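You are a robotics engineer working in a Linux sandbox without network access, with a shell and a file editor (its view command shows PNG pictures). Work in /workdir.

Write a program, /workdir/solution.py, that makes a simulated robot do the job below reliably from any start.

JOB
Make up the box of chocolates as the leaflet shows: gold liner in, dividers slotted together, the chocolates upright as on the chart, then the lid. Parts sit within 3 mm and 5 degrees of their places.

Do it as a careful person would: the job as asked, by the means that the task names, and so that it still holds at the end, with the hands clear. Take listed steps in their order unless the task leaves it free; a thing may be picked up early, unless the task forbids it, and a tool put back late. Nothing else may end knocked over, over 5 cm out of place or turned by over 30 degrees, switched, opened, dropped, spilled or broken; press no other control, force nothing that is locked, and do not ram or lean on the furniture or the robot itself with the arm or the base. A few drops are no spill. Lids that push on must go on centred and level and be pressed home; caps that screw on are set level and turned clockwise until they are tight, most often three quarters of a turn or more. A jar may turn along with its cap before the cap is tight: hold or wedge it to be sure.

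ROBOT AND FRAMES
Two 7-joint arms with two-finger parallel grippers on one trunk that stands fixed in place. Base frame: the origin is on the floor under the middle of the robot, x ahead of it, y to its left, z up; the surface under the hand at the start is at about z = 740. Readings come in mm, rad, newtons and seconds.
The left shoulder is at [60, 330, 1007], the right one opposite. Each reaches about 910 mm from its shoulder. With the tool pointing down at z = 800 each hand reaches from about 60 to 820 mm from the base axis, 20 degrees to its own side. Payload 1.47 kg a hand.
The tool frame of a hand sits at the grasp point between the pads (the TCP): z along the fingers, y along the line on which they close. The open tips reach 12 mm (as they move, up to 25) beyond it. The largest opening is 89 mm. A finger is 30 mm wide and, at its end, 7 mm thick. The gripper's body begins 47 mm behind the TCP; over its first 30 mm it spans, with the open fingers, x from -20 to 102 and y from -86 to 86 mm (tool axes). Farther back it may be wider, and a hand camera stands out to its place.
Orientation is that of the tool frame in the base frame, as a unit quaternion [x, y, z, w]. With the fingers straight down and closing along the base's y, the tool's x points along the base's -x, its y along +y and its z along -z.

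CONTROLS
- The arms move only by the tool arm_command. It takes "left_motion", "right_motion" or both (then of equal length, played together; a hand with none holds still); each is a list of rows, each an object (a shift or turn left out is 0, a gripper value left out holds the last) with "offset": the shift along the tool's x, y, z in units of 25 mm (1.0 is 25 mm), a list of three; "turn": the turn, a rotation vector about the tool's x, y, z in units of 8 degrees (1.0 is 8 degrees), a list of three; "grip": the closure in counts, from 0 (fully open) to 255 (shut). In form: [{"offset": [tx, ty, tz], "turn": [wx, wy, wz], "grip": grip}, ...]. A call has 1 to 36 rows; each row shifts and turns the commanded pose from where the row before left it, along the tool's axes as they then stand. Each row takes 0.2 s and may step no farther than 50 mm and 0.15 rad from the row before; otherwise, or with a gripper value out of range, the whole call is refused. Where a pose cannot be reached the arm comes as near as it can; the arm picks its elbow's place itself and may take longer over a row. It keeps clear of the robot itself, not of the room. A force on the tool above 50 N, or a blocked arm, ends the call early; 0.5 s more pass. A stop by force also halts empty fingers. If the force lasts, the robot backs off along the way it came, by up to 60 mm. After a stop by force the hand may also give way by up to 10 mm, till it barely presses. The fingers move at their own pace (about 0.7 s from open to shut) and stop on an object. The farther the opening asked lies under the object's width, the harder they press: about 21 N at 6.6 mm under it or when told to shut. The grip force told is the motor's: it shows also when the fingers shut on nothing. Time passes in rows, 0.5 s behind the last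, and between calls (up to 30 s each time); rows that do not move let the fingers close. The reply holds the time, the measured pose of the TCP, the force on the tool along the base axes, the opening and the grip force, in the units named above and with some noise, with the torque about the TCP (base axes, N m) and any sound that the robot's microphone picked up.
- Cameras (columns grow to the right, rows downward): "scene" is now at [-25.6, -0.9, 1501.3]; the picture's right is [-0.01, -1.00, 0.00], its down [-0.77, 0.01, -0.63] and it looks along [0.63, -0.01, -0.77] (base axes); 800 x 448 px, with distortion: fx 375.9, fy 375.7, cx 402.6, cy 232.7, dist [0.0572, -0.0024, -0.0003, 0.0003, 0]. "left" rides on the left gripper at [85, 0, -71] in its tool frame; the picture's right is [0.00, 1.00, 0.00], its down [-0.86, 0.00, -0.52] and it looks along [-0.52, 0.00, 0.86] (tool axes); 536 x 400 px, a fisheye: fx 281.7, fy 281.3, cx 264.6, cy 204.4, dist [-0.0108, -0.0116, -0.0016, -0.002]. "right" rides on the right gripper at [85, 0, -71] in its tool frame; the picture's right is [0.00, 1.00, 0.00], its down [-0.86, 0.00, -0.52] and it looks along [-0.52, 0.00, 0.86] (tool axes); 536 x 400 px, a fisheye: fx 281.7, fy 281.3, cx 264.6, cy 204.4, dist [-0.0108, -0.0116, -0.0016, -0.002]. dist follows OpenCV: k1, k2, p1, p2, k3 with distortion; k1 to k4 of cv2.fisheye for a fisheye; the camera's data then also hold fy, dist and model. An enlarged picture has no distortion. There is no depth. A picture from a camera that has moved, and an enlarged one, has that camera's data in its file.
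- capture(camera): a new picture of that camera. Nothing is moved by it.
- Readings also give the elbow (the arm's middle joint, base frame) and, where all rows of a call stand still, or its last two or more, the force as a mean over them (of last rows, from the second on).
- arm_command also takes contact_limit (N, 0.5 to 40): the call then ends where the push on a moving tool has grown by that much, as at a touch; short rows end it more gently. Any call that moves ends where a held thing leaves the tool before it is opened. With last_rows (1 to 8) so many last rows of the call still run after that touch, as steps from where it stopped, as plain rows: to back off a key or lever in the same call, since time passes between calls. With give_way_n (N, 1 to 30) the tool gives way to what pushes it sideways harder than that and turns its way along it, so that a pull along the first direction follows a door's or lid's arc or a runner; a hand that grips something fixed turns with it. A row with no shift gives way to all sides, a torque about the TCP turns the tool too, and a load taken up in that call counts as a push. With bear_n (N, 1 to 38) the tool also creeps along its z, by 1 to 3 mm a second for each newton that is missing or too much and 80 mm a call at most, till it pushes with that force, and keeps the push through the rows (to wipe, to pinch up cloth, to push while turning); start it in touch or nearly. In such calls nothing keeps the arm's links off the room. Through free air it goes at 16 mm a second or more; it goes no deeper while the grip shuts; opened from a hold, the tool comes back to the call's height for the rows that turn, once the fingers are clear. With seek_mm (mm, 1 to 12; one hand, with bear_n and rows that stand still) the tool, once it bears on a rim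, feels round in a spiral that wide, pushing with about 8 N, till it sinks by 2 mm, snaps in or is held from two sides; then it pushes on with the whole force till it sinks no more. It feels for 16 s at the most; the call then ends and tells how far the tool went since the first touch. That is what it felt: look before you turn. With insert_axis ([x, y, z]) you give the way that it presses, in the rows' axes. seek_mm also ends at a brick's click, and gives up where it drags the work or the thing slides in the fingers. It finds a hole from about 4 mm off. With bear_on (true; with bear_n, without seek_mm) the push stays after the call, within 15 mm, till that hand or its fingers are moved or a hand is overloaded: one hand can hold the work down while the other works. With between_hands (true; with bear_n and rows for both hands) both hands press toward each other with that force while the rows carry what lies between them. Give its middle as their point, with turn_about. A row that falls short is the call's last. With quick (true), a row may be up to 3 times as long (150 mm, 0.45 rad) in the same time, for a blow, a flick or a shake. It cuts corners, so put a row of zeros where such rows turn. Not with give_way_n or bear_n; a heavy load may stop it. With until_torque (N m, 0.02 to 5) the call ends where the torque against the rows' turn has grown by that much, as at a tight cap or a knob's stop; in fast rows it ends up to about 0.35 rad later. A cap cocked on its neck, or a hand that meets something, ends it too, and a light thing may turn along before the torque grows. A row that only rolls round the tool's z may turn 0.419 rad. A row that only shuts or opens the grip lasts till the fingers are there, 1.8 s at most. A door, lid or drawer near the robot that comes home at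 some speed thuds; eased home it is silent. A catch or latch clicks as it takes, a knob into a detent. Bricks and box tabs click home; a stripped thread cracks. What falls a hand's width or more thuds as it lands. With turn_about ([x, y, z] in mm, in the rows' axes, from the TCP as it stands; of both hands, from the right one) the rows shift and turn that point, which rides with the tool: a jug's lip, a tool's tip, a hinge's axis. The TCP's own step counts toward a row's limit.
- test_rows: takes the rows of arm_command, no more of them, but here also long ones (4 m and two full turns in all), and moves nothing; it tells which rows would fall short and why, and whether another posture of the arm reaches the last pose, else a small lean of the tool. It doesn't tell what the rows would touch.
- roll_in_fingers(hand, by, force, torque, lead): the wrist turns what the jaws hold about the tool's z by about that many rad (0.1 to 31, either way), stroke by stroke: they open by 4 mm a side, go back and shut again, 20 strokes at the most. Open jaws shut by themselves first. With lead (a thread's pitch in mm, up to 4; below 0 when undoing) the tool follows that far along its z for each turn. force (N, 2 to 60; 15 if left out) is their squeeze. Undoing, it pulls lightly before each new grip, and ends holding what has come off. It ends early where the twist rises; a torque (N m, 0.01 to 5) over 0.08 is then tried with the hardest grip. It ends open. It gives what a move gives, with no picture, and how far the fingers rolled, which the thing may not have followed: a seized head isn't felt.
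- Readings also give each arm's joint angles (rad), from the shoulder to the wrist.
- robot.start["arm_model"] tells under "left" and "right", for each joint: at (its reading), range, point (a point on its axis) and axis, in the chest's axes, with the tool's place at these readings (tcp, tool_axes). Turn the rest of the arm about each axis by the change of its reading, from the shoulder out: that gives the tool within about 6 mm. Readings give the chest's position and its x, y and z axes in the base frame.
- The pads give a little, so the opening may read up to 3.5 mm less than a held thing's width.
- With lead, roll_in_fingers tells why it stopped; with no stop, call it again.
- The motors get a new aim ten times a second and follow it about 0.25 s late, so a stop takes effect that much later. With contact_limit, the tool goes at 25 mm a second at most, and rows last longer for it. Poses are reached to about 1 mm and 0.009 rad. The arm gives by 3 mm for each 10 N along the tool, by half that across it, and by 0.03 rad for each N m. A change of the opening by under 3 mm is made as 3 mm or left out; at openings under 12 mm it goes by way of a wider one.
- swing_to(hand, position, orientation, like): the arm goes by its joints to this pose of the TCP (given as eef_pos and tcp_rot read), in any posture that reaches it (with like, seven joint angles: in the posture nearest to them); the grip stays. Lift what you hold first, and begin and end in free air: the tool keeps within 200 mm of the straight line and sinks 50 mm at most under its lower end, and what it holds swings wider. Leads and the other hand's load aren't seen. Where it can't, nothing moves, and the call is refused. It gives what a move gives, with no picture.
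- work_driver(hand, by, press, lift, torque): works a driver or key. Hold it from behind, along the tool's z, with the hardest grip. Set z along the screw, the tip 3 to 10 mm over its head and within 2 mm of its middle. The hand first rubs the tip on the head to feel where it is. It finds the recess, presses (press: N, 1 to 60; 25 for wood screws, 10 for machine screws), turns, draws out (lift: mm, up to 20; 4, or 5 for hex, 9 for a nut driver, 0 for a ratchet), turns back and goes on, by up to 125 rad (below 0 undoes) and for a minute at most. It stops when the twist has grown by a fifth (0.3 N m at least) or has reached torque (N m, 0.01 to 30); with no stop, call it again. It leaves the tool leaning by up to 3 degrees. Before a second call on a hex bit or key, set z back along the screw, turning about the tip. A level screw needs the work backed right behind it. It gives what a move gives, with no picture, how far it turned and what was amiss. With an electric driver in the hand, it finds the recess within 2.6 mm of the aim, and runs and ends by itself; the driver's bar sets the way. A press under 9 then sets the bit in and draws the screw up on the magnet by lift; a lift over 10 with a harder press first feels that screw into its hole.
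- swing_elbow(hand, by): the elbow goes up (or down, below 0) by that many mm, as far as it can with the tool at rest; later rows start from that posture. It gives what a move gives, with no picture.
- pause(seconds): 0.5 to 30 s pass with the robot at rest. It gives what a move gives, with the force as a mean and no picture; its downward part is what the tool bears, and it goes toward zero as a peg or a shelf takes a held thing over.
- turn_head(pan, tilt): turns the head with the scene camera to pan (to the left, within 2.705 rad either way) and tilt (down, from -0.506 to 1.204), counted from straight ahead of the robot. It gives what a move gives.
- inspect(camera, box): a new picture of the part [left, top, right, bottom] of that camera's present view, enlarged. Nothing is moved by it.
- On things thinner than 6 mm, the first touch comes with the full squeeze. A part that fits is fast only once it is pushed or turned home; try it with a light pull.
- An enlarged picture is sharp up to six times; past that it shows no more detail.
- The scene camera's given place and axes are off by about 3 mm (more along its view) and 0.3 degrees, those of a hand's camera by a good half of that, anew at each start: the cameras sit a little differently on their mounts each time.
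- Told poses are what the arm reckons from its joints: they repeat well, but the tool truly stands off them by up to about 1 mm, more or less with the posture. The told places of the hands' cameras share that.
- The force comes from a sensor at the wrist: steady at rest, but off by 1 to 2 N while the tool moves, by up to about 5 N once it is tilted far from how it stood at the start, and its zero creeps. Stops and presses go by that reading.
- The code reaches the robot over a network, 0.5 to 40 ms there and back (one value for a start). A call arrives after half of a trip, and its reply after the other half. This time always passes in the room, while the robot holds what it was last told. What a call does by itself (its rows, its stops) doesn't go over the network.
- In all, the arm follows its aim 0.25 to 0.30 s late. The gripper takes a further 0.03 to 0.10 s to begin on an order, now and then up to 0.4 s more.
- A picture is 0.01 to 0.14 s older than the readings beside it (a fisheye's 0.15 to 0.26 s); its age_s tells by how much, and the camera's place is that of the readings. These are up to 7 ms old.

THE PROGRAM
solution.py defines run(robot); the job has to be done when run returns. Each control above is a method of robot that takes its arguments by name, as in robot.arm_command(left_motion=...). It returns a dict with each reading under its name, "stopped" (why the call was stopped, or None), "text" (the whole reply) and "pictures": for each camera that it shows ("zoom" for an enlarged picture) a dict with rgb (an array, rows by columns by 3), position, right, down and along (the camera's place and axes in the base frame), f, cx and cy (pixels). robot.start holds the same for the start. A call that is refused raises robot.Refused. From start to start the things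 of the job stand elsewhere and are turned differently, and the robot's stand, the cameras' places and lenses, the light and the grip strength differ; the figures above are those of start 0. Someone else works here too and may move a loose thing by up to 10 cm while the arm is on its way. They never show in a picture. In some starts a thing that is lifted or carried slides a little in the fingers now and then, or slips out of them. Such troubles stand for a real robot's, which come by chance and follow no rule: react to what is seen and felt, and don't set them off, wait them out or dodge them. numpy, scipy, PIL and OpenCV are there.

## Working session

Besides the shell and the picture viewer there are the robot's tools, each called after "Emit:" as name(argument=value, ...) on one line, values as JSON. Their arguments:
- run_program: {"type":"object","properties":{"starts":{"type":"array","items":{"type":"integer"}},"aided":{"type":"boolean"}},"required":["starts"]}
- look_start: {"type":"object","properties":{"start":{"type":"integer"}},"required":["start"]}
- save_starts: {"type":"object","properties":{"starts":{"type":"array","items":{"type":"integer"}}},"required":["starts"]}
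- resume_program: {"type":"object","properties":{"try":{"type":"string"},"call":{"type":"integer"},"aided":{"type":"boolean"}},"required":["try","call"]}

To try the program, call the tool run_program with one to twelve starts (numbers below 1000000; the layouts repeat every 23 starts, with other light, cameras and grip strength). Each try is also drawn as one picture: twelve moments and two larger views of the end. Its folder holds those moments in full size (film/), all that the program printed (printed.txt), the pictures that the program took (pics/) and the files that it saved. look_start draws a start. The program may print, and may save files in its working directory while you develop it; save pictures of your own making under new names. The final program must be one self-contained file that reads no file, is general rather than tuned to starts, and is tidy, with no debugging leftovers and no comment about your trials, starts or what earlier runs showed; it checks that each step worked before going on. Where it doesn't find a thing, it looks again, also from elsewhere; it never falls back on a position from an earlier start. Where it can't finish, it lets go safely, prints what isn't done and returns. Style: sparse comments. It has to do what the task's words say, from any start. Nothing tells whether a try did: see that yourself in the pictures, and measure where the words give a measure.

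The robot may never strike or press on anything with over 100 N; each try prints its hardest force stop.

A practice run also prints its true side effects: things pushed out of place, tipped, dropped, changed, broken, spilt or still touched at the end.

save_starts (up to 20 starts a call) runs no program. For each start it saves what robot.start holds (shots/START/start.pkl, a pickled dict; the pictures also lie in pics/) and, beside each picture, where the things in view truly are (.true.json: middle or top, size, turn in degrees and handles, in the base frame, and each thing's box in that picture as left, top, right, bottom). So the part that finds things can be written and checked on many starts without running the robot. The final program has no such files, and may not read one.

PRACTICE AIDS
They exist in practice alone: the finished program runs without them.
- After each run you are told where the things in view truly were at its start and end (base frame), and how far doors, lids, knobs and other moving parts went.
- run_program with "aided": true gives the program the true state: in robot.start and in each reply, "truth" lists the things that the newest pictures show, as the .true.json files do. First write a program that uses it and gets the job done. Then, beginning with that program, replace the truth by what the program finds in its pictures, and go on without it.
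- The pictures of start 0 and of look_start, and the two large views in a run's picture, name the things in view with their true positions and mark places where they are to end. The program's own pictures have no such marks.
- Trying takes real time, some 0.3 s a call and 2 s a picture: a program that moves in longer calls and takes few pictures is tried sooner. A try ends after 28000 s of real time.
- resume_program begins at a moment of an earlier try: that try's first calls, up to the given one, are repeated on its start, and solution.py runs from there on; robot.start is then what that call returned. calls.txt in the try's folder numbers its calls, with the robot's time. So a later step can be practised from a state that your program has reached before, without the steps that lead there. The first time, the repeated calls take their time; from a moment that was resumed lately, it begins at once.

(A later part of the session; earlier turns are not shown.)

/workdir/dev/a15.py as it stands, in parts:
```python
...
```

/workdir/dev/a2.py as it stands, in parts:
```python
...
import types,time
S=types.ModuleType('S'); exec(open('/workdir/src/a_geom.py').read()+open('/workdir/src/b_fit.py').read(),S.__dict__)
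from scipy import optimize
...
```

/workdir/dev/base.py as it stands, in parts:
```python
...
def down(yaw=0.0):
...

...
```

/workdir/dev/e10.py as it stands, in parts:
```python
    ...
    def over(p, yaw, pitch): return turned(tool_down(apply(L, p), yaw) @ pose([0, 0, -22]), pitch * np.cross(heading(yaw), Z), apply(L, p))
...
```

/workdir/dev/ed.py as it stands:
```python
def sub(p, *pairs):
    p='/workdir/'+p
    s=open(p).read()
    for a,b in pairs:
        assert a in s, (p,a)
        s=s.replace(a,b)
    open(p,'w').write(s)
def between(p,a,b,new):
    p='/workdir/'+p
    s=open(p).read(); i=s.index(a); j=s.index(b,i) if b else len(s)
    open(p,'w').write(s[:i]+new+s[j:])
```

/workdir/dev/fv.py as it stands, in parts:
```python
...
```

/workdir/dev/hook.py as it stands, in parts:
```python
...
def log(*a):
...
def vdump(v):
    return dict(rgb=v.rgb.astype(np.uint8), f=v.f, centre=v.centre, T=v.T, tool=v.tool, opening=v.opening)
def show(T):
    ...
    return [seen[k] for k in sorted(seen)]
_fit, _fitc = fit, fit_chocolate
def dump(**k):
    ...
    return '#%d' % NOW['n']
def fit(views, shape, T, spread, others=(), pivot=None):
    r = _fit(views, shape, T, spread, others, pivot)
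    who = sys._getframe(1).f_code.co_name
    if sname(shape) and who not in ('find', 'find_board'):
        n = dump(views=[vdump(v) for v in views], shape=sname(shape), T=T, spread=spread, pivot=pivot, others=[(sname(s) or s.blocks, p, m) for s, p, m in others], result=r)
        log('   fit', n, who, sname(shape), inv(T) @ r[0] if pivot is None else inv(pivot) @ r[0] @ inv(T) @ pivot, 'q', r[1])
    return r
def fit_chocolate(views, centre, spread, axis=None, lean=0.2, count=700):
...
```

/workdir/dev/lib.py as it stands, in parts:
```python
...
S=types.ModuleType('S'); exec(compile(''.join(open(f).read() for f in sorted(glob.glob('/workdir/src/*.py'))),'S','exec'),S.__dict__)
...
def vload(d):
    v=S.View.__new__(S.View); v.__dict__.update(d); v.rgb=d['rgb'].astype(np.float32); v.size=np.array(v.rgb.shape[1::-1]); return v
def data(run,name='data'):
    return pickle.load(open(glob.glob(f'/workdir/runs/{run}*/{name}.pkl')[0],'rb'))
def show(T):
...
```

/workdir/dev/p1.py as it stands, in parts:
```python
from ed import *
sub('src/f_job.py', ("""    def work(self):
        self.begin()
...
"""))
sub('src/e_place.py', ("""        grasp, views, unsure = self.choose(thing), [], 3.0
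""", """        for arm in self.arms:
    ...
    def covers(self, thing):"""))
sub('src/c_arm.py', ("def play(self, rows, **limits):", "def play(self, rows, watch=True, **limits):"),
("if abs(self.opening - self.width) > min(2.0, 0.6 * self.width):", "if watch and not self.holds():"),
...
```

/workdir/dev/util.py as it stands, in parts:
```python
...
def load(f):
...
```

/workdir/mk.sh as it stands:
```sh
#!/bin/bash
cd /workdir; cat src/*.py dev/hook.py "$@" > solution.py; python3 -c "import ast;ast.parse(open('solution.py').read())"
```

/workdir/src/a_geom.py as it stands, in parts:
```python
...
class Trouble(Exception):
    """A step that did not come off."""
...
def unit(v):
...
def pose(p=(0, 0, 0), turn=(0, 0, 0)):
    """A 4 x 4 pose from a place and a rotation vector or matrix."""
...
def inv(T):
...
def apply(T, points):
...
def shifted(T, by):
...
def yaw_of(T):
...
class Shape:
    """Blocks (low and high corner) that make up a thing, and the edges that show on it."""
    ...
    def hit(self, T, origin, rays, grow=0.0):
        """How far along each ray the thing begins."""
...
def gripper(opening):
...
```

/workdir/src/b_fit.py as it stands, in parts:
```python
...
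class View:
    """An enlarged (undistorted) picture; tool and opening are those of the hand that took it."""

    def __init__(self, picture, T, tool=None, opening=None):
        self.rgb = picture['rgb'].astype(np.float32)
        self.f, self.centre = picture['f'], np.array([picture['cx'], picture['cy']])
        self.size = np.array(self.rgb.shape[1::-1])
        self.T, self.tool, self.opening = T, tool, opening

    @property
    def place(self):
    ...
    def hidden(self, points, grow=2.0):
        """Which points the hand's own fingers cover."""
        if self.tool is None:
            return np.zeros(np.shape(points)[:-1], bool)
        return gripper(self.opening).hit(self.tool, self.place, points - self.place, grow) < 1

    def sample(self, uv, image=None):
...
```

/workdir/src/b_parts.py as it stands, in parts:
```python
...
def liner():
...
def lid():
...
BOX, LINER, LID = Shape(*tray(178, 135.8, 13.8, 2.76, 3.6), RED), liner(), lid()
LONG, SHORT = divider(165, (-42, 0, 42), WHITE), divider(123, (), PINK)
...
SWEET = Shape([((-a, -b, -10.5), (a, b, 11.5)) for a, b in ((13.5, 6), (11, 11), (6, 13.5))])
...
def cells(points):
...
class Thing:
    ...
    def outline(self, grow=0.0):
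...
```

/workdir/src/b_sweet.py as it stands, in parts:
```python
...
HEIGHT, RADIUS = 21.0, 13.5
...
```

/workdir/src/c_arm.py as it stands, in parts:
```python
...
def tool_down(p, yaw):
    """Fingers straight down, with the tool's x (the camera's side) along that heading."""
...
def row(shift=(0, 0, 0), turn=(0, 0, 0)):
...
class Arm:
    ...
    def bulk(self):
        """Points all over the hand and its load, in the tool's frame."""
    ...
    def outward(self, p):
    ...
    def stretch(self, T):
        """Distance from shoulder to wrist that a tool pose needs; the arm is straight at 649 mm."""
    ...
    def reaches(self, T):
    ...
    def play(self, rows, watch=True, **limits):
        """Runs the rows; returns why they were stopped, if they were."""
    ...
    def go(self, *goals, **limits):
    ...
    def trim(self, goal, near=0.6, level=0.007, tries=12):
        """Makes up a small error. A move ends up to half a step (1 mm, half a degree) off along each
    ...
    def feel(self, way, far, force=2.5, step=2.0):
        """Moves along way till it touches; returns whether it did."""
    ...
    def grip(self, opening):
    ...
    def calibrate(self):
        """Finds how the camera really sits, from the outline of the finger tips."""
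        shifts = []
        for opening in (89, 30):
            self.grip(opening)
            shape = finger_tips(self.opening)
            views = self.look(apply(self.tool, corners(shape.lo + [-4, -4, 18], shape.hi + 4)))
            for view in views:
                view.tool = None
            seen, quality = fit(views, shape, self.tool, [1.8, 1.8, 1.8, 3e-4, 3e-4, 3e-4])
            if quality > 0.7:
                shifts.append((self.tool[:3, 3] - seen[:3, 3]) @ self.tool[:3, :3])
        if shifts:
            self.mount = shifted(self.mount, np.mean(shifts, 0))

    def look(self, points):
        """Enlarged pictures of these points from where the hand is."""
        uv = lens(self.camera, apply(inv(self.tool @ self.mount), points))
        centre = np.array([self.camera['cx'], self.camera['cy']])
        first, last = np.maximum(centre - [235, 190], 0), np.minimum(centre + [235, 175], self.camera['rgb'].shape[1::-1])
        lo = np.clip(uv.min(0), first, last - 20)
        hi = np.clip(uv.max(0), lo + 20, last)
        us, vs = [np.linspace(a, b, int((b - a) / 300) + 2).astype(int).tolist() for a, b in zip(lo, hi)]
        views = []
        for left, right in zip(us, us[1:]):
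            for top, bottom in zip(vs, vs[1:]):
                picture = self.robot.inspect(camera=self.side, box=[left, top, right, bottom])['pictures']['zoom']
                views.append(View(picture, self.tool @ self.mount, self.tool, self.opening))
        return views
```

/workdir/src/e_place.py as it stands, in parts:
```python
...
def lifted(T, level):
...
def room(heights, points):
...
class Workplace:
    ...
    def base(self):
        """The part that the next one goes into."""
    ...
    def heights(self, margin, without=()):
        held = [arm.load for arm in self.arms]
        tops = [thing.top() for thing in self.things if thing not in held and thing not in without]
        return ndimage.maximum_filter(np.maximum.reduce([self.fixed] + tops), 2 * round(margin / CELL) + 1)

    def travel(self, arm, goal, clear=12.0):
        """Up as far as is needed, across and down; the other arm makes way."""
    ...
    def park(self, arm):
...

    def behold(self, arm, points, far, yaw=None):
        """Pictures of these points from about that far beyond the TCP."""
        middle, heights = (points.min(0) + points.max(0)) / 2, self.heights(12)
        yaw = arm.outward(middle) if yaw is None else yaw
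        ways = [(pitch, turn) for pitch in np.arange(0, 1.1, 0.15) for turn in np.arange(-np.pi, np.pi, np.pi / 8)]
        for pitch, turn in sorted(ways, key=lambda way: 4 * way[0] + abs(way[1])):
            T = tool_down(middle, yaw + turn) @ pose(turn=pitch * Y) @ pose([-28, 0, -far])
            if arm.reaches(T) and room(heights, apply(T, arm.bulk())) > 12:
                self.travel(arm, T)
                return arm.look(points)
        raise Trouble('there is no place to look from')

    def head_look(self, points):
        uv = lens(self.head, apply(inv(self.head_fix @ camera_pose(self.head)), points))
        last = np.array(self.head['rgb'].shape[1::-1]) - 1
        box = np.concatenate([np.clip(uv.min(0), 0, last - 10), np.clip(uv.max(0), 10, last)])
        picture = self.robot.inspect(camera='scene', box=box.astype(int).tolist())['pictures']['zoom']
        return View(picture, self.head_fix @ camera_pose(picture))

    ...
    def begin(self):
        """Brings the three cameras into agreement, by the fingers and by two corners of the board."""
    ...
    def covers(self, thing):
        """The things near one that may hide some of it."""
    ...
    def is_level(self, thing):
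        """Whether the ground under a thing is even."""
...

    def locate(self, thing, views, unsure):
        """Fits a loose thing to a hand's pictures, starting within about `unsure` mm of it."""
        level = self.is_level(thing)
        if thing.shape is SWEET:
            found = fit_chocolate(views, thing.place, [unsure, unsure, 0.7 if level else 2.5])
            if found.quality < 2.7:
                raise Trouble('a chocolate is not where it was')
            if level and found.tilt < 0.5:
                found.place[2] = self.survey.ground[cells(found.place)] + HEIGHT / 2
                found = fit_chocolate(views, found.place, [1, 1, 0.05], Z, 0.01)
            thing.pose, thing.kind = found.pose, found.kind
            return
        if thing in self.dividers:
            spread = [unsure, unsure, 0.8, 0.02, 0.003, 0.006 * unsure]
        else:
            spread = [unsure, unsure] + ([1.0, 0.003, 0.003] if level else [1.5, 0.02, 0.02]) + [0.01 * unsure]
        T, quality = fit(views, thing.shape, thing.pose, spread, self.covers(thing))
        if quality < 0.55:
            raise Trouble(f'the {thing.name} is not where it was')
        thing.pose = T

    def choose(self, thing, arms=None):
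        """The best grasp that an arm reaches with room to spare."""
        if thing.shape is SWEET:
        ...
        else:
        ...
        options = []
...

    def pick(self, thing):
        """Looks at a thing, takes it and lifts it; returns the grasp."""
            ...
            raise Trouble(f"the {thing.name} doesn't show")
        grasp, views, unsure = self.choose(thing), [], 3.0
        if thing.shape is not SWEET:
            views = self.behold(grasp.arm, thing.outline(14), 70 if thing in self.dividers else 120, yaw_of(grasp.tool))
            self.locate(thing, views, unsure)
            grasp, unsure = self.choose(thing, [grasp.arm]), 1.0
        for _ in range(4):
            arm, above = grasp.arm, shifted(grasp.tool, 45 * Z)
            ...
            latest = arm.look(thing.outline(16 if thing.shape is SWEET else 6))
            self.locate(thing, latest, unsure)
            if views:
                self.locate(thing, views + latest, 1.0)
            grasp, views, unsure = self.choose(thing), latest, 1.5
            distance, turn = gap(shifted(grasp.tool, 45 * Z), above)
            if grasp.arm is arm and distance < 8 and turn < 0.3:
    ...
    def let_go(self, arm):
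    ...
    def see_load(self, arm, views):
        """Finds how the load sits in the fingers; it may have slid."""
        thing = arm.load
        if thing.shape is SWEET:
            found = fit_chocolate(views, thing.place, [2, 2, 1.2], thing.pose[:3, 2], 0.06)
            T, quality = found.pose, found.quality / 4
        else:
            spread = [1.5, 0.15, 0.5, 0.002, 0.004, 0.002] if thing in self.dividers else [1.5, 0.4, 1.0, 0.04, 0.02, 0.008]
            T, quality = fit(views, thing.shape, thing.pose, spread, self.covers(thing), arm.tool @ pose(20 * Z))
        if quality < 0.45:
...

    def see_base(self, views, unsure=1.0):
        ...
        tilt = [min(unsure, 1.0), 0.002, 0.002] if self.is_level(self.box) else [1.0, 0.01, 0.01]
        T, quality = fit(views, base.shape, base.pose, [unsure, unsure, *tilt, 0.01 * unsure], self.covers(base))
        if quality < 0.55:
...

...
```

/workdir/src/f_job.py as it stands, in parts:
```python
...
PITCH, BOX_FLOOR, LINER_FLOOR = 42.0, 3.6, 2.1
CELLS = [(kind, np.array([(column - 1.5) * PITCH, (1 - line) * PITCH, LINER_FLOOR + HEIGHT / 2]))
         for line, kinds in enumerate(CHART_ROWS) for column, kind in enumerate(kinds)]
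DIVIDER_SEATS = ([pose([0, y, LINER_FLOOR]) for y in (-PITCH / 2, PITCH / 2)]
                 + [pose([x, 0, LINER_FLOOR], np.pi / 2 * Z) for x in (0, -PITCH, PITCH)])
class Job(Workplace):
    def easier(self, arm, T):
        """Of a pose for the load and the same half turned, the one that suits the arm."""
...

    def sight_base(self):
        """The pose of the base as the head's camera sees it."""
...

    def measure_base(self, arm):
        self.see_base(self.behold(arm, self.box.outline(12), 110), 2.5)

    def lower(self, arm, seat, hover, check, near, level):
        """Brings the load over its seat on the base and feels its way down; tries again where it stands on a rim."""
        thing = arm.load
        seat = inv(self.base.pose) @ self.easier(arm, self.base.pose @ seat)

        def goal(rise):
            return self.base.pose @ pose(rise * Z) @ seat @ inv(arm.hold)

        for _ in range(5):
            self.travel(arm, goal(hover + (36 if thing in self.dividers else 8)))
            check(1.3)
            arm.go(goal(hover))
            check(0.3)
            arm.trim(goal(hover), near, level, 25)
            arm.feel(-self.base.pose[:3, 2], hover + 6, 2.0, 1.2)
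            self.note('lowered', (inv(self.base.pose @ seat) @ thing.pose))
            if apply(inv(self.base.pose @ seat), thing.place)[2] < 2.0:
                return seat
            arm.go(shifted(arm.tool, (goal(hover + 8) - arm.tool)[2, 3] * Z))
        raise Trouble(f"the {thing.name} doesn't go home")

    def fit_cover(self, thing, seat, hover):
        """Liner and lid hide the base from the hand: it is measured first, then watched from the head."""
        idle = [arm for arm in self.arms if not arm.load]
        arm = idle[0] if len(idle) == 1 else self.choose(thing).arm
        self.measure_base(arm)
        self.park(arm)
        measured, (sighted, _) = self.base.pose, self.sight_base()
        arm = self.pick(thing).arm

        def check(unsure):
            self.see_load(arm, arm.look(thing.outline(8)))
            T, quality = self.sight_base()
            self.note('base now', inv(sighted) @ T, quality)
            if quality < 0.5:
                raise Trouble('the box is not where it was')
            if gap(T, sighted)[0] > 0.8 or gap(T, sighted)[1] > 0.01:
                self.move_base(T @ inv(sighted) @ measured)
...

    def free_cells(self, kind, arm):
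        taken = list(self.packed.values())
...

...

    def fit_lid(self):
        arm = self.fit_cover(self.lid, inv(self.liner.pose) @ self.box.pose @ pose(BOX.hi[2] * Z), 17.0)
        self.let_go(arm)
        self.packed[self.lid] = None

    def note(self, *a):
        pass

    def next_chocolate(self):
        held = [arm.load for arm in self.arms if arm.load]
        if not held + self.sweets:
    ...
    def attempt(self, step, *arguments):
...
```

View /workdir/dev/m1.png

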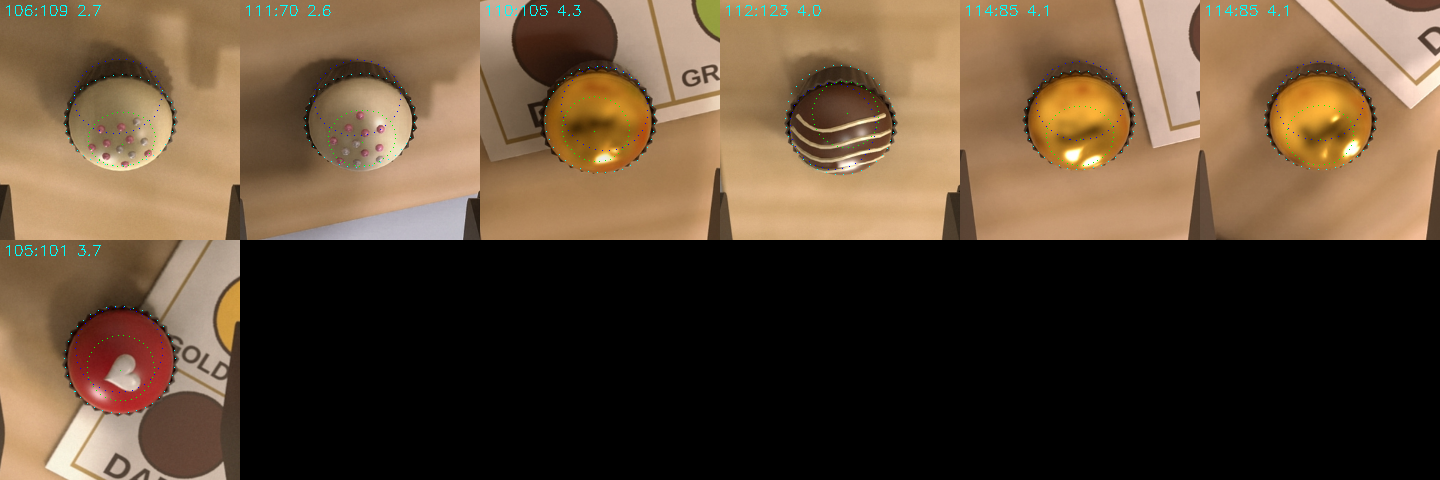

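```bash
cd /workdir/dev
cat > p2.py <<'EOF'
from ed import *
open('/workdir/src/b_fit.py','a').write('''

def sure_fit(views, shape, start, spread, others=(), pivot=None):
    """The same, tried again from farther afield as long as the result is doubtful."""
    T, quality = fit(views, shape, start, spread, others, pivot)
    for wider in (2, 3, 3, 5):
        if quality < 0.92:
            again = fit(views, shape, start, np.multiply(spread, wider), others, pivot)[0]
            again = fit(views, shape, again, spread, others, None if pivot is None else again @ inv(start) @ pivot)
            T, quality = again if again[1] > quality + 0.03 else (T, quality)
    return T, quality
''')
between('src/e_place.py', "    def behold(", "    def head_look", '''    def behold(self, arm, points, far, yaw=None, aside=0.0):
        """Pictures of these points from about that far beyond the TCP, and that far to its side."""
        middle, heights = (points.min(0) + points.max(0)) / 2, self.heights(12)
        yaw = arm.outward(middle) if yaw is None else yaw
        ways = [(pitch, turn) for pitch in np.arange(0, 1.1, 0.15) for turn in np.arange(-np.pi, np.pi, np.pi / 8)]
        for pitch, turn in sorted(ways, key=lambda way: 4 * way[0] + abs(way[1])):
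            for side in (1, -1):
                T = tool_down(middle, yaw + turn) @ pose(turn=pitch * Y) @ pose([-28 - abs(aside) / 2, side * aside, -far])
                if arm.reaches(T) and room(heights, apply(T, arm.bulk())) > 12:
                    self.travel(arm, T)
                    return arm.look(points)
        raise Trouble('there is no place to look from')

''')
between('src/e_place.py', "    def locate(", "    def choose", '''    def locate(self, thing, views, unsure):
        """Fits a loose thing to a hand's pictures, starting within about `unsure` mm of it."""
        level = self.is_level(thing)
        if thing.shape is SWEET:
            found = fit_chocolate(views, thing.place, [unsure, unsure, 0.7 if level else 2.0])
            if found.quality < 2.2:
                raise Trouble('a chocolate is not where it was')
            thing.pose, thing.kind = found.pose, found.kind
            if thing.tilt < 0.45 and self.is_level(thing):
                found.place[2] = self.survey.ground[cells(found.place)] + HEIGHT / 2
                thing.pose = fit_chocolate(views, found.place, [1, 1, 0.05], Z, 0.01).pose
            return
        if thing in self.dividers:
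            spread = [1.5 * unsure, unsure, 0.8, 0.02, 0.003, 0.006 * unsure]
        else:
            spread = [unsure, unsure] + ([1.0, 0.003, 0.003] if level else [1.5, 0.02, 0.02]) + [0.01 * unsure]
        T, quality = sure_fit(views, thing.shape, thing.pose, spread, self.covers(thing))
        if quality < 0.72:
            raise Trouble(f'the {thing.name} is not where it was')
        thing.pose = T

''')
sub('src/e_place.py', ("""        grasp, views, unsure = self.choose(thing), [], 3.0
        if thing.shape is not SWEET:
            views = self.behold(grasp.arm, thing.outline(14), 70 if thing in self.dividers else 120, yaw_of(grasp.tool))
            self.locate(thing, views, unsure)
            grasp, unsure = self.choose(thing, [grasp.arm]), 1.0
""", """        grasp = self.choose(thing)
        far, aside = (75, 60) if thing.shape is SWEET or thing in self.dividers else (120, 0)
        views = self.behold(grasp.arm, thing.outline(16), far, yaw_of(grasp.tool), aside)
        self.locate(thing, views, 3.0)
        grasp = self.choose(thing)
"""), ("""            self.locate(thing, latest, unsure)
            if views:
                self.locate(thing, views + latest, 1.0)
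            grasp, views, unsure = self.choose(thing), latest, 1.5
""", """            before = thing.pose
            self.locate(thing, latest, 1.5)
            if np.linalg.norm(thing.place - before[:3, 3]) < 7:
                self.locate(thing, views + latest, 1.0)
            grasp = self.choose(thing)
"""),
("""            found = fit_chocolate(views, thing.place, [2, 2, 1.2], thing.pose[:3, 2], 0.06)""",
 """            found = fit_chocolate(views, thing.place, [0.15, 0.15, 1.5], thing.pose[:3, 2], 0.03)"""),
("T, quality = fit(views, thing.shape, thing.pose, spread, self.covers(thing), arm.tool @ pose(20 * Z))",
 "T, quality = sure_fit(views, thing.shape, thing.pose, spread, self.covers(thing), arm.tool @ pose(20 * Z))"),
("T, quality = fit(views, base.shape, base.pose, [unsure,", "T, quality = sure_fit(views, base.shape, base.pose, [unsure,"),
("""        if quality < 0.55:
            raise Trouble('the box""", """        if quality < 0.65:
            raise Trouble('the box"""))
between('src/f_job.py', "    def sight_base(", "    def free_cells", '''    def measure_base(self, arm):
        self.see_base(self.behold(arm, self.box.outline(12), 110), 2.5)

    def look_past(self, arm, over):
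        """Liner and lid hide the base: they are held aside, turned as they will go on, to see both."""
        views, across = [], unit(over[:3, 1] * [1, 1, 0])
        bulge = (apply(over @ arm.hold, [0, 0, 0]) - over[:3, 3]) @ across
        for side in (-1, 1):
            T = shifted(over, 95 * side * across - 35 * unit(over[:3, 0] * [1, 1, 0]))
            T = lifted(T, T[2, 3] + 6 - room(self.heights(6), apply(T, arm.bulk())))
            if side * bulge > -10 and arm.stretch(T) < 640:
                self.travel(arm, T, 5.0)
                views.append((arm.look(self.box.outline(12)), arm.load.pose))
                self.see_load(arm, arm.look(arm.load.outline(8)))
        for seen, T in views:
            for view in seen:
                view.load = (arm.load.shape, T)
        self.see_base([view for seen, _ in views for view in seen], 2.5)

    def lower(self, arm, seat, hover, near, level):
        """Brings the load over its seat on the base and feels its way down; tries again where it stands on a rim."""
        thing = arm.load
        seat = inv(self.base.pose) @ self.easier(arm, self.base.pose @ seat)

        def goal(rise, aside=(0, 0)):
            return self.base.pose @ pose([*aside, rise]) @ seat @ inv(arm.hold)

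        def look(unsure):
            views = arm.look(self.liner.outline(6))
            self.see_base(views, unsure)
            self.see_load(arm, views)

        for aside in 2 * max(near[:2]) * np.array([(0, 0), (0, 0), (1, 1), (-1, -1), (1, -1), (-1, 1)]):
            if thing in self.dividers:
                self.travel(arm, goal(hover + 36))
                look(1.5)
                arm.go(goal(hover))
                look(0.3)
            else:
                self.look_past(arm, goal(hover + 6))
                self.travel(arm, goal(hover), 0.0)
                self.see_load(arm, arm.look(thing.outline(8)))
            arm.trim(goal(hover, aside), near, level, 25)
            arm.feel(-self.base.pose[:3, 2], hover + 6, 2.0, 1.2)
            self.note('lowered', (inv(self.base.pose @ seat) @ thing.pose))
            if apply(inv(self.base.pose @ seat), thing.place)[2] < 2.5:
                return self.base.pose @ seat
            arm.go(shifted(arm.tool, (goal(hover + 6) - arm.tool)[2, 3] * Z))
        raise Trouble(f"the {thing.name} doesn't go home")

    def confirm(self, arm, thing, seat):
        """Looks whether a part that has been let go sits in its place."""
        views = self.behold(arm, self.box.outline(12), 110, yaw_of(arm.tool), 30)
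        thing.pose, quality = sure_fit(views, thing.shape, seat, [1, 1, 1.5, 0.015, 0.015, 0.01], self.covers(thing))
        miss = (thing.outline() - apply(seat, thing.shape.corners)) @ self.base.pose[:3, :3]
        self.note('confirm', abs(miss).max(0), quality)
        if quality < 0.65 or abs(miss).max() > 3.5:
            raise Trouble(f"the {thing.name} doesn't sit right")
        self.packed[thing] = None

    def fit_liner(self):
        arm = self.pick(self.liner).arm
        seat = self.lower(arm, pose(BOX_FLOOR * Z), 14.0, [0.3, 0.3, 1.0], [0.007, 0.007, 0.003])
        self.let_go(arm)
        self.confirm(arm, self.liner, seat)
        self.liner.pose = pose([*self.liner.place[:2], seat[2, 3]], yaw_of(self.liner.pose) * Z) if self.is_level(self.box) else self.liner.pose

    def fit_divider(self, divider, seat):
        arm = self.pick(divider).arm
        across = abs((self.base.pose @ seat)[:3, 1])
        near, level = (0.45 - 0.3 * across, 0.0015) if divider.shape is LONG else (0.3 + 0.2 * across, 0.005)
        seat = self.lower(arm, seat, 21.5, [*near[:2], 1.0], [0.007, 0.007, level])
        self.let_go(arm)
        self.confirm(arm, divider, seat)
        divider.pose = seat

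''')
between('src/f_job.py', "    def fit_lid(", "    def note", '''    def fit_lid(self):
        arm = self.pick(self.lid).arm
        seat = self.lower(arm, pose((BOX.hi[2] - BOX_FLOOR) * Z), 17.0, [0.3, 0.3, 1.0], [0.007, 0.007, 0.003])
        for force in (4, 8):
            arm.feel(-Z, 5, force, 1.0)
            self.note('pressed', inv(seat) @ self.lid.pose, arm.force)
        self.let_go(arm)
        self.confirm(arm, self.lid, seat)

''')
sub('src/f_job.py', ("""                views.append((arm.look(self.box.outline(12)), arm.load.pose))
                self.see_load(arm, arm.look(arm.load.outline(8)))
        for seen, T in views:
            for view in seen:
                view.load = (arm.load.shape, T)
        self.see_base([view for seen, _ in views for view in seen], 2.5)
""", """                self.see_load(arm, arm.look(arm.load.outline(8)))
                views += arm.look(self.box.outline(12), arm.load)
        self.see_base(views, 2.5)
"""))
sub('src/c_arm.py', ("def look(self, points):", "def look(self, points, behind=None):"),
 ("views.append(View(picture, self.tool @ self.mount, self.tool, self.opening))", "views.append(View(picture, self.tool @ self.mount, screens))"),
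 ("        views = []\n        for left", "        views, screens = [], [(gripper(self.opening), self.tool)] + ([(behind.shape, behind.pose)] if behind else [])\n        for left"),
 ("view.tool = None", "view.screens = []"))
sub('src/b_fit.py', ('''"""An enlarged (undistorted) picture; tool and opening are those of the hand that took it."""''', '''"""An enlarged (undistorted) picture; screens are the shapes and poses of what the hand has before it."""'''),
 ("def __init__(self, picture, T, tool=None, opening=None):", "def __init__(self, picture, T, screens=()):"),
 ("self.T, self.tool, self.opening = T, tool, opening", "self.T, self.screens = T, screens"),
 ('''        """Which points the hand's own fingers cover."""
        if self.tool is None:
            return np.zeros(np.shape(points)[:-1], bool)
        return gripper(self.opening).hit(self.tool, self.place, points - self.place, grow) < 1
''', '''        covered = np.zeros(np.shape(points)[:-1], bool)
        for shape, T in self.screens:
            covered |= shape.hit(T, self.place, points - self.place, grow) < 1
        return covered
'''))
sub('src/e_place.py', ("""        held = [arm.load for arm in self.arms]
        return [(other.shape, other.pose, 2.0 if other in held else 0.3) for other in self.things
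                if other is not thing and np.linalg.norm(other.place - thing.place) < 170]
""", """        held = [arm.load for arm in self.arms]
        return [(other.shape, other.pose, 0.3) for other in self.things
                if other is not thing and other not in held and np.linalg.norm(other.place - thing.place) < 170]
"""))
sub('src/c_arm.py', ("def look(self, points, behind=None):", "def look(self, points):"),
 (" + ([(behind.shape, behind.pose)] if behind else [])", ""),
 ("views.append(View(picture, self.tool @ self.mount, screens))", "views.append(View(picture, self.tool @ self.mount, screens + load))"),
 ("        for left, right in zip", "        load = [(self.load.shape, self.load.pose)] if self.load else []\n        for left, right in zip"))
sub('src/f_job.py', ("arm.look(self.box.outline(12), arm.load)", "arm.look(self.box.outline(12))"))
sub('src/e_place.py', ("""        thing = arm.load
        if thing.shape is SWEET:
            found = fit_chocolate(views, thing.place, [0.15""", """        thing = arm.load
        for view in views:
            view.screens = view.screens[:1]
        if thing.shape is SWEET:
            found = fit_chocolate(views, thing.place, [0.15"""))
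sub('dev/hook.py', ("tool=v.tool, opening=v.opening)", "screens=[(s.blocks, p) for s, p in v.screens])"),
 ("_fit, _fitc = fit, fit_chocolate", "_fit, _fitc = sure_fit, fit_chocolate"), ("def fit(views, shape, T, spread", "def sure_fit(views, shape, T, spread"))
sub('dev/lib.py', ("v.size=np.array(v.rgb.shape[1::-1]); return v", """v.size=np.array(v.rgb.shape[1::-1])
    v.screens=[(S.Shape(b),p) for b,p in d['screens']] if 'screens' in d else [] if d.get('tool') is None else [(S.gripper(d['opening']),d['tool'])]
    return v"""))
EOF
python3 p2.py && cat > e20.py <<'EOF'

def snap(arm, name, pts):
    for i, v in enumerate(arm.look(pts)): cv2.imwrite(f'{name}_{i}.png', v.rgb[..., ::-1])
def work(self):
    self.begin()
    self.attempt(self.station_box)
    self.attempt(self.fit_liner)
    for divider, seat in zip(self.dividers, DIVIDER_SEATS):
        self.attempt(self.fit_divider, divider, seat)
    for k in range(3):
        self.attempt(self.next_chocolate)
    arm = self.arms[0]
    for k, (sweet, index) in enumerate([(s, i) for s, i in self.packed.items() if i is not None]):
        cell = self.liner.pose @ pose(CELLS[index][1]); c = cell[:3, 3]; yaw = yaw_of(cell) + np.pi / 2 * round((arm.outward(c) - yaw_of(cell)) / (np.pi / 2))
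        def see(what):
            self.travel(arm, tool_down(c + 80 * Z, yaw), 0.0)
            found = fit_chocolate(arm.look(sweet.outline(16)), c, [3, 3, 0.05], Z, 0.05)
            log(what, found.place - c, 'tilt', np.degrees(found.tilt)); return found.place
        p = see('first')
        for target, force in (((4, 4, 0), 1.5), ((0, 0, 0), 2.5)):
            arm.grip(0)
            arm.go(tool_down(p + (10.5 + 24.7 + 5) * Z, yaw)); arm.feel(-Z, 9, force, 1.0)
            log('top at', arm.tool[2, 3] - 24.7 - c[2], arm.force)
            d = (c + target - p) * [1, 1, 0]; a = arm.tool[:3, 3].copy()
            arm.play([row(d @ arm.tool[:3, :3] / 4)] * 4); log('dragged', arm.tool[:3, 3] - a, arm.force)
            arm.go(shifted(arm.tool, 10 * Z)); arm.grip(40); p = see('after drag')
        for opening in (30, 24.7):
            arm.grip(opening); w = arm.opening
            arm.go(tool_down(c + (10.5 + 25.4 + 4) * Z, yaw)); arm.trim(tool_down(c + (10.5 + 25.4 + 4) * Z, yaw), [0.25, 0.25, 1], 0.007)
            arm.feel(-Z, 14, 2.5, 1.0)
            log('opening', w, 'tips over centre', arm.tool[2, 3] - 25.4 - c[2], arm.force)
            if opening == 30: arm.go(shifted(arm.tool, 1.0 * Z))
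            arm.grip(14 if opening == 30 else 20); log('shut', arm.opening, arm.squeeze, arm.force)
            r = arm.play([row(-2 * Z)] * 5 + [row()]); log('lifted', arm.opening, arm.squeeze, arm.force, r)
            snap(arm, f'x{k}_{int(opening)}', sweet.outline(30))
            arm.feel(-Z, 9, 2.5, 1.0); arm.grip(25); arm.go(shifted(arm.tool, 20 * Z)); arm.grip(40); p = see('after grip')
    self.attempt(self.fit_lid)
    for arm in self.arms: self.park(arm)
Job.work = work
EOF
cd .. && ./mk.sh dev/e20.py
```

```text
(no output)
```

Emit:
run_program(starts=[104,113])

```text
start 104: the program ran to its end; ended at 580 s after 434 calls; force stops 0; side effects: none; picture: runs/026_start104/film.png
truly, at the start (base frame, mm): red box bottom middle [438.0, -38.0, 752.0], turned -86.0 degrees; gold liner middle [737.0, 230.0, 758.0], turned -90.0 degrees; long divider middle [620.0, -280.0, 762.0], turned -90.0 degrees; long divider middle [650.0, -280.0, 762.0], turned -90.0 degrees; short divider middle [530.0, -280.0, 762.0], turned -90.0 degrees; short divider middle [560.0, -280.0, 762.0], turned -90.0 degrees; short divider middle [590.0, -280.0, 762.0], turned -90.0 degrees; raspberry chocolate middle [613.0, 205.0, 758.0], turned 133.0 degrees; white chocolate middle [363.0, 230.0, 750.0], turned -30.0 degrees; green tea chocolate middle [570.0, 46.0, 758.0], turned -106.0 degrees; dark chocolate middle [560.0, 375.0, 758.0], turned -90.0 degrees; gold foil chocolate middle [476.0, 86.0, 758.0], turned 36.0 degrees; strawberry chocolate middle [537.0, 242.0, 758.0], turned 118.0 degrees; strawberry chocolate middle [450.0, 239.0, 750.0], turned 178.0 degrees; gold foil chocolate middle [761.0, 70.0, 760.0], turned 156.0 degrees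; dark chocolate middle [649.0, 380.0, 758.0], turned 83.0 degrees
truly, at the end (base frame, mm): red box bottom middle [369.0, 1.0, 746.0], turned -90.0 degrees; gold liner middle [369.0, 1.0, 753.0], turned -90.0 degrees; long divider middle [391.0, 1.0, 755.0], turned -90.0 degrees; long divider middle [349.0, 1.0, 755.0], turned -90.0 degrees; short divider middle [370.0, 2.0, 755.0], turned -180.0 degrees; short divider middle [370.0, -41.0, 755.0], turned -180.0 degrees; short divider middle [370.0, 43.0, 755.0], turned -180.0 degrees; raspberry chocolate middle [613.0, 205.0, 758.0], turned 133.0 degrees; white chocolate middle [363.0, 230.0, 750.0], turned -30.0 degrees; green tea chocolate middle [411.0, -20.0, 756.0], turned -123.0 degrees; dark chocolate middle [560.0, 375.0, 758.0], turned -90.0 degrees; gold foil chocolate middle [369.0, 64.0, 756.0], turned 23.0 degrees; strawberry chocolate middle [537.0, 242.0, 758.0], turned 118.0 degrees; strawberry chocolate middle [450.0, 239.0, 750.0], turned 178.0 degrees; gold foil chocolate middle [761.0, 70.0, 760.0], turned 156.0 degrees; dark chocolate middle [649.0, 380.0, 758.0], turned 83.0 degrees
[ WARN:0@241.590] global loadsave.cpp:1063 imwrite_ Unsupported depth image for selected encoder is fallbacked to CV_8U.

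start 113: the program ran to its end; ended at 534 s after 383 calls; force stops 0; side effects: none; picture: runs/026_start113/film.png
truly, at the start (base frame, mm): red box bottom middle [599.0, -77.0, 754.0], turned -29.0 degrees; gold liner middle [837.0, 180.0, 758.0], turned -90.0 degrees; long divider middle [720.0, -330.0, 762.0], turned -90.0 degrees; long divider middle [750.0, -330.0, 762.0], turned -90.0 degrees; short divider middle [630.0, -330.0, 762.0], turned -90.0 degrees; short divider middle [660.0, -330.0, 762.0], turned -90.0 degrees; short divider middle [690.0, -330.0, 762.0], turned -90.0 degrees; raspberry chocolate middle [612.0, 166.0, 758.0], turned -57.0 degrees; white chocolate middle [546.0, 214.0, 750.0], turned -10.0 degrees; green tea chocolate middle [563.0, 65.0, 754.0], turned 66.0 degrees; dark chocolate middle [606.0, 355.0, 758.0], turned 114.0 degrees; gold foil chocolate middle [621.0, 111.0, 758.0], turned -45.0 degrees; strawberry chocolate middle [657.0, 254.0, 758.0], turned 3.0 degrees; strawberry chocolate middle [607.0, 301.0, 758.0], turned 87.0 degrees; gold foil chocolate middle [863.0, -161.0, 760.0], turned -38.0 degrees; dark chocolate middle [797.0, 321.0, 758.0], turned 110.0 degrees
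truly, at the end (base frame, mm): red box bottom middle [452.0, 1.0, 746.0], turned 90.0 degrees; gold liner middle [453.0, 2.0, 753.0], turned -90.0 degrees; long divider middle [474.0, 1.0, 755.0], turned -90.0 degrees; long divider middle [432.0, 1.0, 755.0], turned -90.0 degrees; short divider middle [453.0, 1.0, 755.0], turned -180.0 degrees; short divider middle [453.0, -40.0, 755.0], turned 0.0 degrees; short divider middle [453.0, 44.0, 755.0], turned 0.0 degrees; raspberry chocolate middle [612.0, 166.0, 758.0], turned -57.0 degrees; white chocolate middle [546.0, 214.0, 750.0], turned -10.0 degrees; green tea chocolate middle [494.0, -14.0, 756.0], turned 11.0 degrees; dark chocolate middle [606.0, 355.0, 758.0], turned 114.0 degrees; gold foil chocolate middle [453.0, 65.0, 756.0], turned -64.0 degrees; strawberry chocolate middle [657.0, 254.0, 758.0], turned 3.0 degrees; strawberry chocolate middle [607.0, 301.0, 758.0], turned 87.0 degrees; gold foil chocolate middle [863.0, -161.0, 760.0], turned -38.0 degrees; dark chocolate middle [797.0, 321.0, 758.0], turned 110.0 degrees
[ WARN:0@243.791] global loadsave.cpp:1063 imwrite_ Unsupported depth image for selected encoder is fallbacked to CV_8U.
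```

```bash
cd /workdir && for s in 104 113; do grep "lowered\|confirm\|TROUBLE\|landed" runs/026_start$s/log.txt | cut -c1-70 | paste - - ; sed -n '/first/,$p' runs/026_start$s/log.txt | grep -v "fit #.*\(see \|locate\)\|stop \|trim\|lowered\|confirm" | cut -c7-100 | sed 's/ \+/ /g' | paste -sd'|' | sed 's/|first/\nfirst/g'; done
```

```text
  104   lowered [ 0.07 -0.2  -0.25] [ 0.19 -0.02  0.  ]	  107    fit #11 confirm LINER [-0.7  -0.22  0.23] [ 0.2   0.09 -0.13]
  107   confirm [0.85 0.49 0.58] 0.94	  146   lowered [-0.43  0.54  1.21] [-0.08  0.01  0.03]
  150    fit #19 confirm LONG [-0.59 -0.54  0.29] [-1.39 -0.19 -0.02] 	  150   confirm [0.65 0.57 0.59] 1.0
  192   lowered [-0.32  0.14  0.92] [-0.12 -0.06  0.07]	  196    fit #27 confirm LONG [-0.29 -0.52  1.5 ] [-0.27 -0.21  0.23] 
  196   confirm [0.36 0.86 1.81] 1.0	  228   lowered [-0.4  -0.7   2.29] [-0.07 -0.03  0.18]
  231    fit #35 confirm SHORT [-0.55 -0.73  2.22] [-0.12 -0.28  0.16]	  231   confirm [0.9  0.64 2.52] 0.99
  255   lowered [-0.53 -0.4   2.4 ] [ 0.14 -0.06 -0.05]	  259    fit #43 confirm SHORT [-0.9  -0.88  1.96] [ 0.19 -0.49  0.08]
  259   confirm [1.02 1.06 2.49] 1.0	  288   lowered [-0.58  0.41  1.7 ] [0.15 0.   0.25]
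  292    fit #51 confirm SHORT [-0.75  0.26  1.9 ] [-0.15 -0.11  0.34]	  292   confirm [0.68 0.8  2.02] 1.0
  344   landed [ 0.87  0.77 -0.02] [  0.01   0.91 -90.16] gold foil 3.	  366   landed [-0.42  0.38 -0.  ] [  0.27  -0.07 -90.21] green tea 4.
  545   lowered [-0.01 -0.86  8.88] [-0.04  0.35  0.14]	  568   lowered [-0.45 -0.14 -0.54] [-0.16  0.12  0.02]
  574    fit #96 confirm LID [ 0.38  0.07 -2.74] [-0.2   0.14 -0.16] q	  574   confirm [0.66 0.46 3.21] 0.91
first [-0.15 0.15 -0.02] tilt 0.45|top at 9.97 [-0.1 0.8 -0.3]|dragged [4.3 4.1 0.2] [-0.1 0.8 -0.7]|after drag [ 0.26 0.7 -0.01] tilt 0.01|top at 9.97 [0. 0.7 0.3]|dragged [ 0. -1. 0.3] [-0.2 0.6 -0.3]|after drag [ 0.23 0.64 -0. ] tilt 0.29|opening 30.0 tips over centre 7.07 [-0.2 0.5 0.2]|shut 14.4 1.1 [-0.2 0.5 1.9]|lifted 14.1 0.0 [-0.1 0.6 -0.6] None|after grip [-0.68 0.05 -0. ] tilt 0.56|opening 24.8 tips over centre 3.37 [-0.3 -0.1 0.2]|shut 21.8 4.5 [-0.5 1.1 2.2]|lifted 20.0 0.1 [-0.2 0.5 -0.8] stopped in row 4 (left hand): the held thing left the tool; t|after grip [-0.75 -0.05 0. ] tilt 0.61
first [-0.03 -0.31 0. ] tilt 0.9|top at 10.04 [-0.2 0.7 0. ]|dragged [ 3.2 4.6 -0.1] [-0.2 0.6 -0.6]|after drag [ 0.56 0.19 -0. ] tilt 1.15|top at 10.14 [-0.3 0.8 -0.1]|dragged [-1. 0.2 -0.1] [-0.1 0.8 -0.3]|after drag [ 0.24 -0.29 -0. ] tilt 1.04|opening 30.0 tips over centre 6.94 [0. 0.5 0.2]|shut 14.1 0.6 [-0.7 0.1 2. ]|lifted 14.1 0.0 [-0.3 0.9 -0.4] None|after grip [-0.39 0.16 -0. ] tilt 0.64|opening 24.8 tips over centre 2.64 [-0.2 0.6 0.1]|shut 21.8 6.7 [-0.7 1. 2.6]|lifted 19.2 0.0 [-0.3 0.4 -0.9] stopped in row 4 (left hand): the held thing left the tool; t|after grip [-0.37 -0.29 0.01] tilt 1.19|fit_lid| picked right w 17.8 N 19.0 split [ 0. 0.01 -0. 1.49] stretch 612 turn None| fit #88 see_load LID [-0.12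 -0.08 -1.08] [-0.07 -0.17 0.04] q 0.9| fit #89 see_load LID [-0.07 -0.04 -0.01] [ 0.01 -0.1 0. ] q 0.83| fit #90 see_base LINER [ 0.29 0.93 -0.25] [ 0.51 -0.24 0.09] q 0.93| fit #91 see_load LID [0.07 0.02 0.17] [-0.03 0.19 -0.08] q 0.86| fit #92 see_load LID [ 0.14 -0. -0.28] [ 0.2 -0.14 0.02] q 0.9| fit #93 see_load LID [ 0.22 -0.22 -0.04] [-0.47 -0.16 -0.23] q 0.89| fit #94 see_base LINER [-0.24 -0.34 0.2 ] [-0. 0.02 0.01] q 0.97| fit #95 see_load LID [-0.06 0.04 -0.06] [-0.17 0.02 -0.09] q 0.86| pressed [-0.49 -0.82 -1.74] [-0.48 0.28 0.02] [ 0. 0.3 -0.8]| pressed [-0.46 -0.85 -1.84] [-0.4 0.36 0.02] [-0.2 0.1 -0.2]|end, real 369 s
  102   lowered [ 0.94 -0.47 -0.66] [ 0.11 -0.09  0.09]	  106    fit #11 confirm LINER [ 1.7  -0.65  0.68] [ 0.12 -0.29 -0.12]
  106   confirm [1.84 0.87 1.24] 0.93	  147   lowered [-0.02  1.    0.69] [ 0.1  -0.28 -0.04]
  151    fit #21 confirm LONG [-0.14 -0.25  0.56] [-2.09 -0.05  0.  ] 	  151   confirm [0.16 0.41 0.68] 0.97
  186   lowered [-0.52  0.57  1.49] [ 0.14  0.1  -0.03]	  189    fit #29 confirm LONG [0.12 0.14 0.88] [-0.25 -0.08  0.02] q 1
  189   confirm [0.12 0.25 1.  ] 1.0	  221   lowered [-0.09  0.44  1.85] [ 0.3  -0.04 -0.02]
  224    fit #37 confirm SHORT [0.53 0.8  0.87] [-0.    0.01 -0.04] q 	  224   confirm [0.84 0.53 0.88] 0.97
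  249   lowered [0.27 0.05 1.47] [-0.16  0.35  0.21]	  253    fit #45 confirm SHORT [0.37 0.22 0.91] [-0.06  0.2   0.22] q 
  253   confirm [0.48 0.44 1.12] 1.0	  278   lowered [-0.06 -0.01 17.64] [-0.12  0.19 -0.1 ]
  288   lowered [0.62 0.22 1.06] [ 0.05  0.05 -0.03]	  292    fit #57 confirm SHORT [0.18 0.51 0.62] [0.17 0.14 0.08] q 1.0
  292   confirm [0.6  0.22 0.77] 1.0	  339   landed [ 0.49 -0.15 -0.01] [ -0.35  -0.14 -89.97] green tea 4.
  362   landed [ 0.38 -0.51 -0.  ] [ -0.23   0.21 -90.11] gold foil 3.	  522   lowered [ 0.2  -0.99  0.38] [-0.12 -0.12 -0.14]
  529    fit #96 confirm LID [ 0.67 -0.43 -2.59] [ 0.1   0.21 -0.17] q	  529   confirm [1.02 0.78 3.05] 0.84
first [-0.7 0.14 -0.03] tilt 3.13|top at 10.3 [0.1 0. 0.3]|dragged [4.3 3.7 0.2] [ 0. -0.2 -0.2]|after drag [-0.61 -0.45 -0.02] tilt 3.58|top at 10.4 [ 0.3 -0.4 0.3]|dragged [0.9 0.1 0. ] [0. 0.1 0. ]|after drag [-1.05 -0.67 -0.01] tilt 2.31|opening 30.1 tips over centre 7.1 [ 0.3 -0.2 0.7]|shut 14.7 1.9 [ 0.9 -0.3 2. ]|lifted 14.0 0.0 [ 0.3 -0.1 -0.1] None|after grip [-1.69 0.24 0. ] tilt 1.41|opening 25.2 tips over centre 2.4 [ 0.3 -0.2 -0.3]|shut 23.1 10.5 [0. 0.2 4.2]|lifted 19.9 0.0 [ 0.4 -0.3 -0.1] stopped in row 6 (left hand): the held thing left the tool; t|after grip [-1.89 5.25 -0.01] tilt 2.0
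first [ 0.39 0.44 -0. ] tilt 1.32|top at 10.01 [ 0.5 -0.2 0.3]|dragged [3.6 4.1 0. ] [ 0.1 -0.4 -0.2]|after drag [ 0.33 0.41 -0.01] tilt 1.6|top at 9.91 [ 0.6 -0.3 0.6]|dragged [0. 0. 0.] [ 0.5 -0.3 0.4]|after drag [-0.04 0.5 0. ] tilt 0.96|opening 30.1 tips over centre 6.71 [ 0.3 -0.3 1. ]|shut 14.7 0.8 [ 0.2 -1.2 2.2]|lifted 14.0 0.2 [ 0.3 -0.4 0.1] None|after grip [-0.33 0.13 0. ] tilt 1.48|opening 25.2 tips over centre 2.81 [ 0.3 -0.4 0.9]|shut 20.6 1.6 [0.4 0. 1.3]|lifted 19.6 0.1 [ 0.3 -0.4 -0.1] None|after grip [-0.2 0.05 -0. ] tilt 0.55|fit_lid| picked right w 56.7 N 13.0 split [-0.01 -0.4 0. -0.01] stretch 615 turn None| fit #92 see_load LID [-2.67 -0.06 2.76] [ 0.58 -0.23 -0.13] q 0.87| fit #93 see_load LID [-0.08 -0.19 0.11] [-0.14 0.27 -0.07] q 0.88| fit #94 see_base LINER [-0.94 0.78 0.51] [0.14 0.26 0.02] q 0.94| fit #95 see_load LID [ 0.02 -0.03 0.03] [-0.02 -0.06 0.01] q 0.87| pressed [ 0.15 -0.69 -4.32] [-0.01 0.01 -0.05] [0.5 0.6 0.9]| pressed [ 0.24 -0.89 -4.72] [-0.12 0.13 -0.07] [0.1 0. 0.7]|end, real 335 s
```

```bash
cd /workdir
python3 -c "
from PIL import Image
a=Image.open('runs/026_start113/film.png'); b=Image.open('runs/026_start104/film.png'); print(a.size)
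o=Image.new('RGB',(1280,400)); o.paste(a.crop((0,600,640,1000)).crop((220,130,460,280)).resize((640,400),Image.LANCZOS),(0,0)); o.paste(b.crop((0,600,640,1000)).crop((220,150,460,300)).resize((640,400),Image.LANCZOS),(640,0)); o.save('dev/m2.png')"; cd dev; python3 fv.py 026_start104 96 95
```

```text
(1280, 1000)
```

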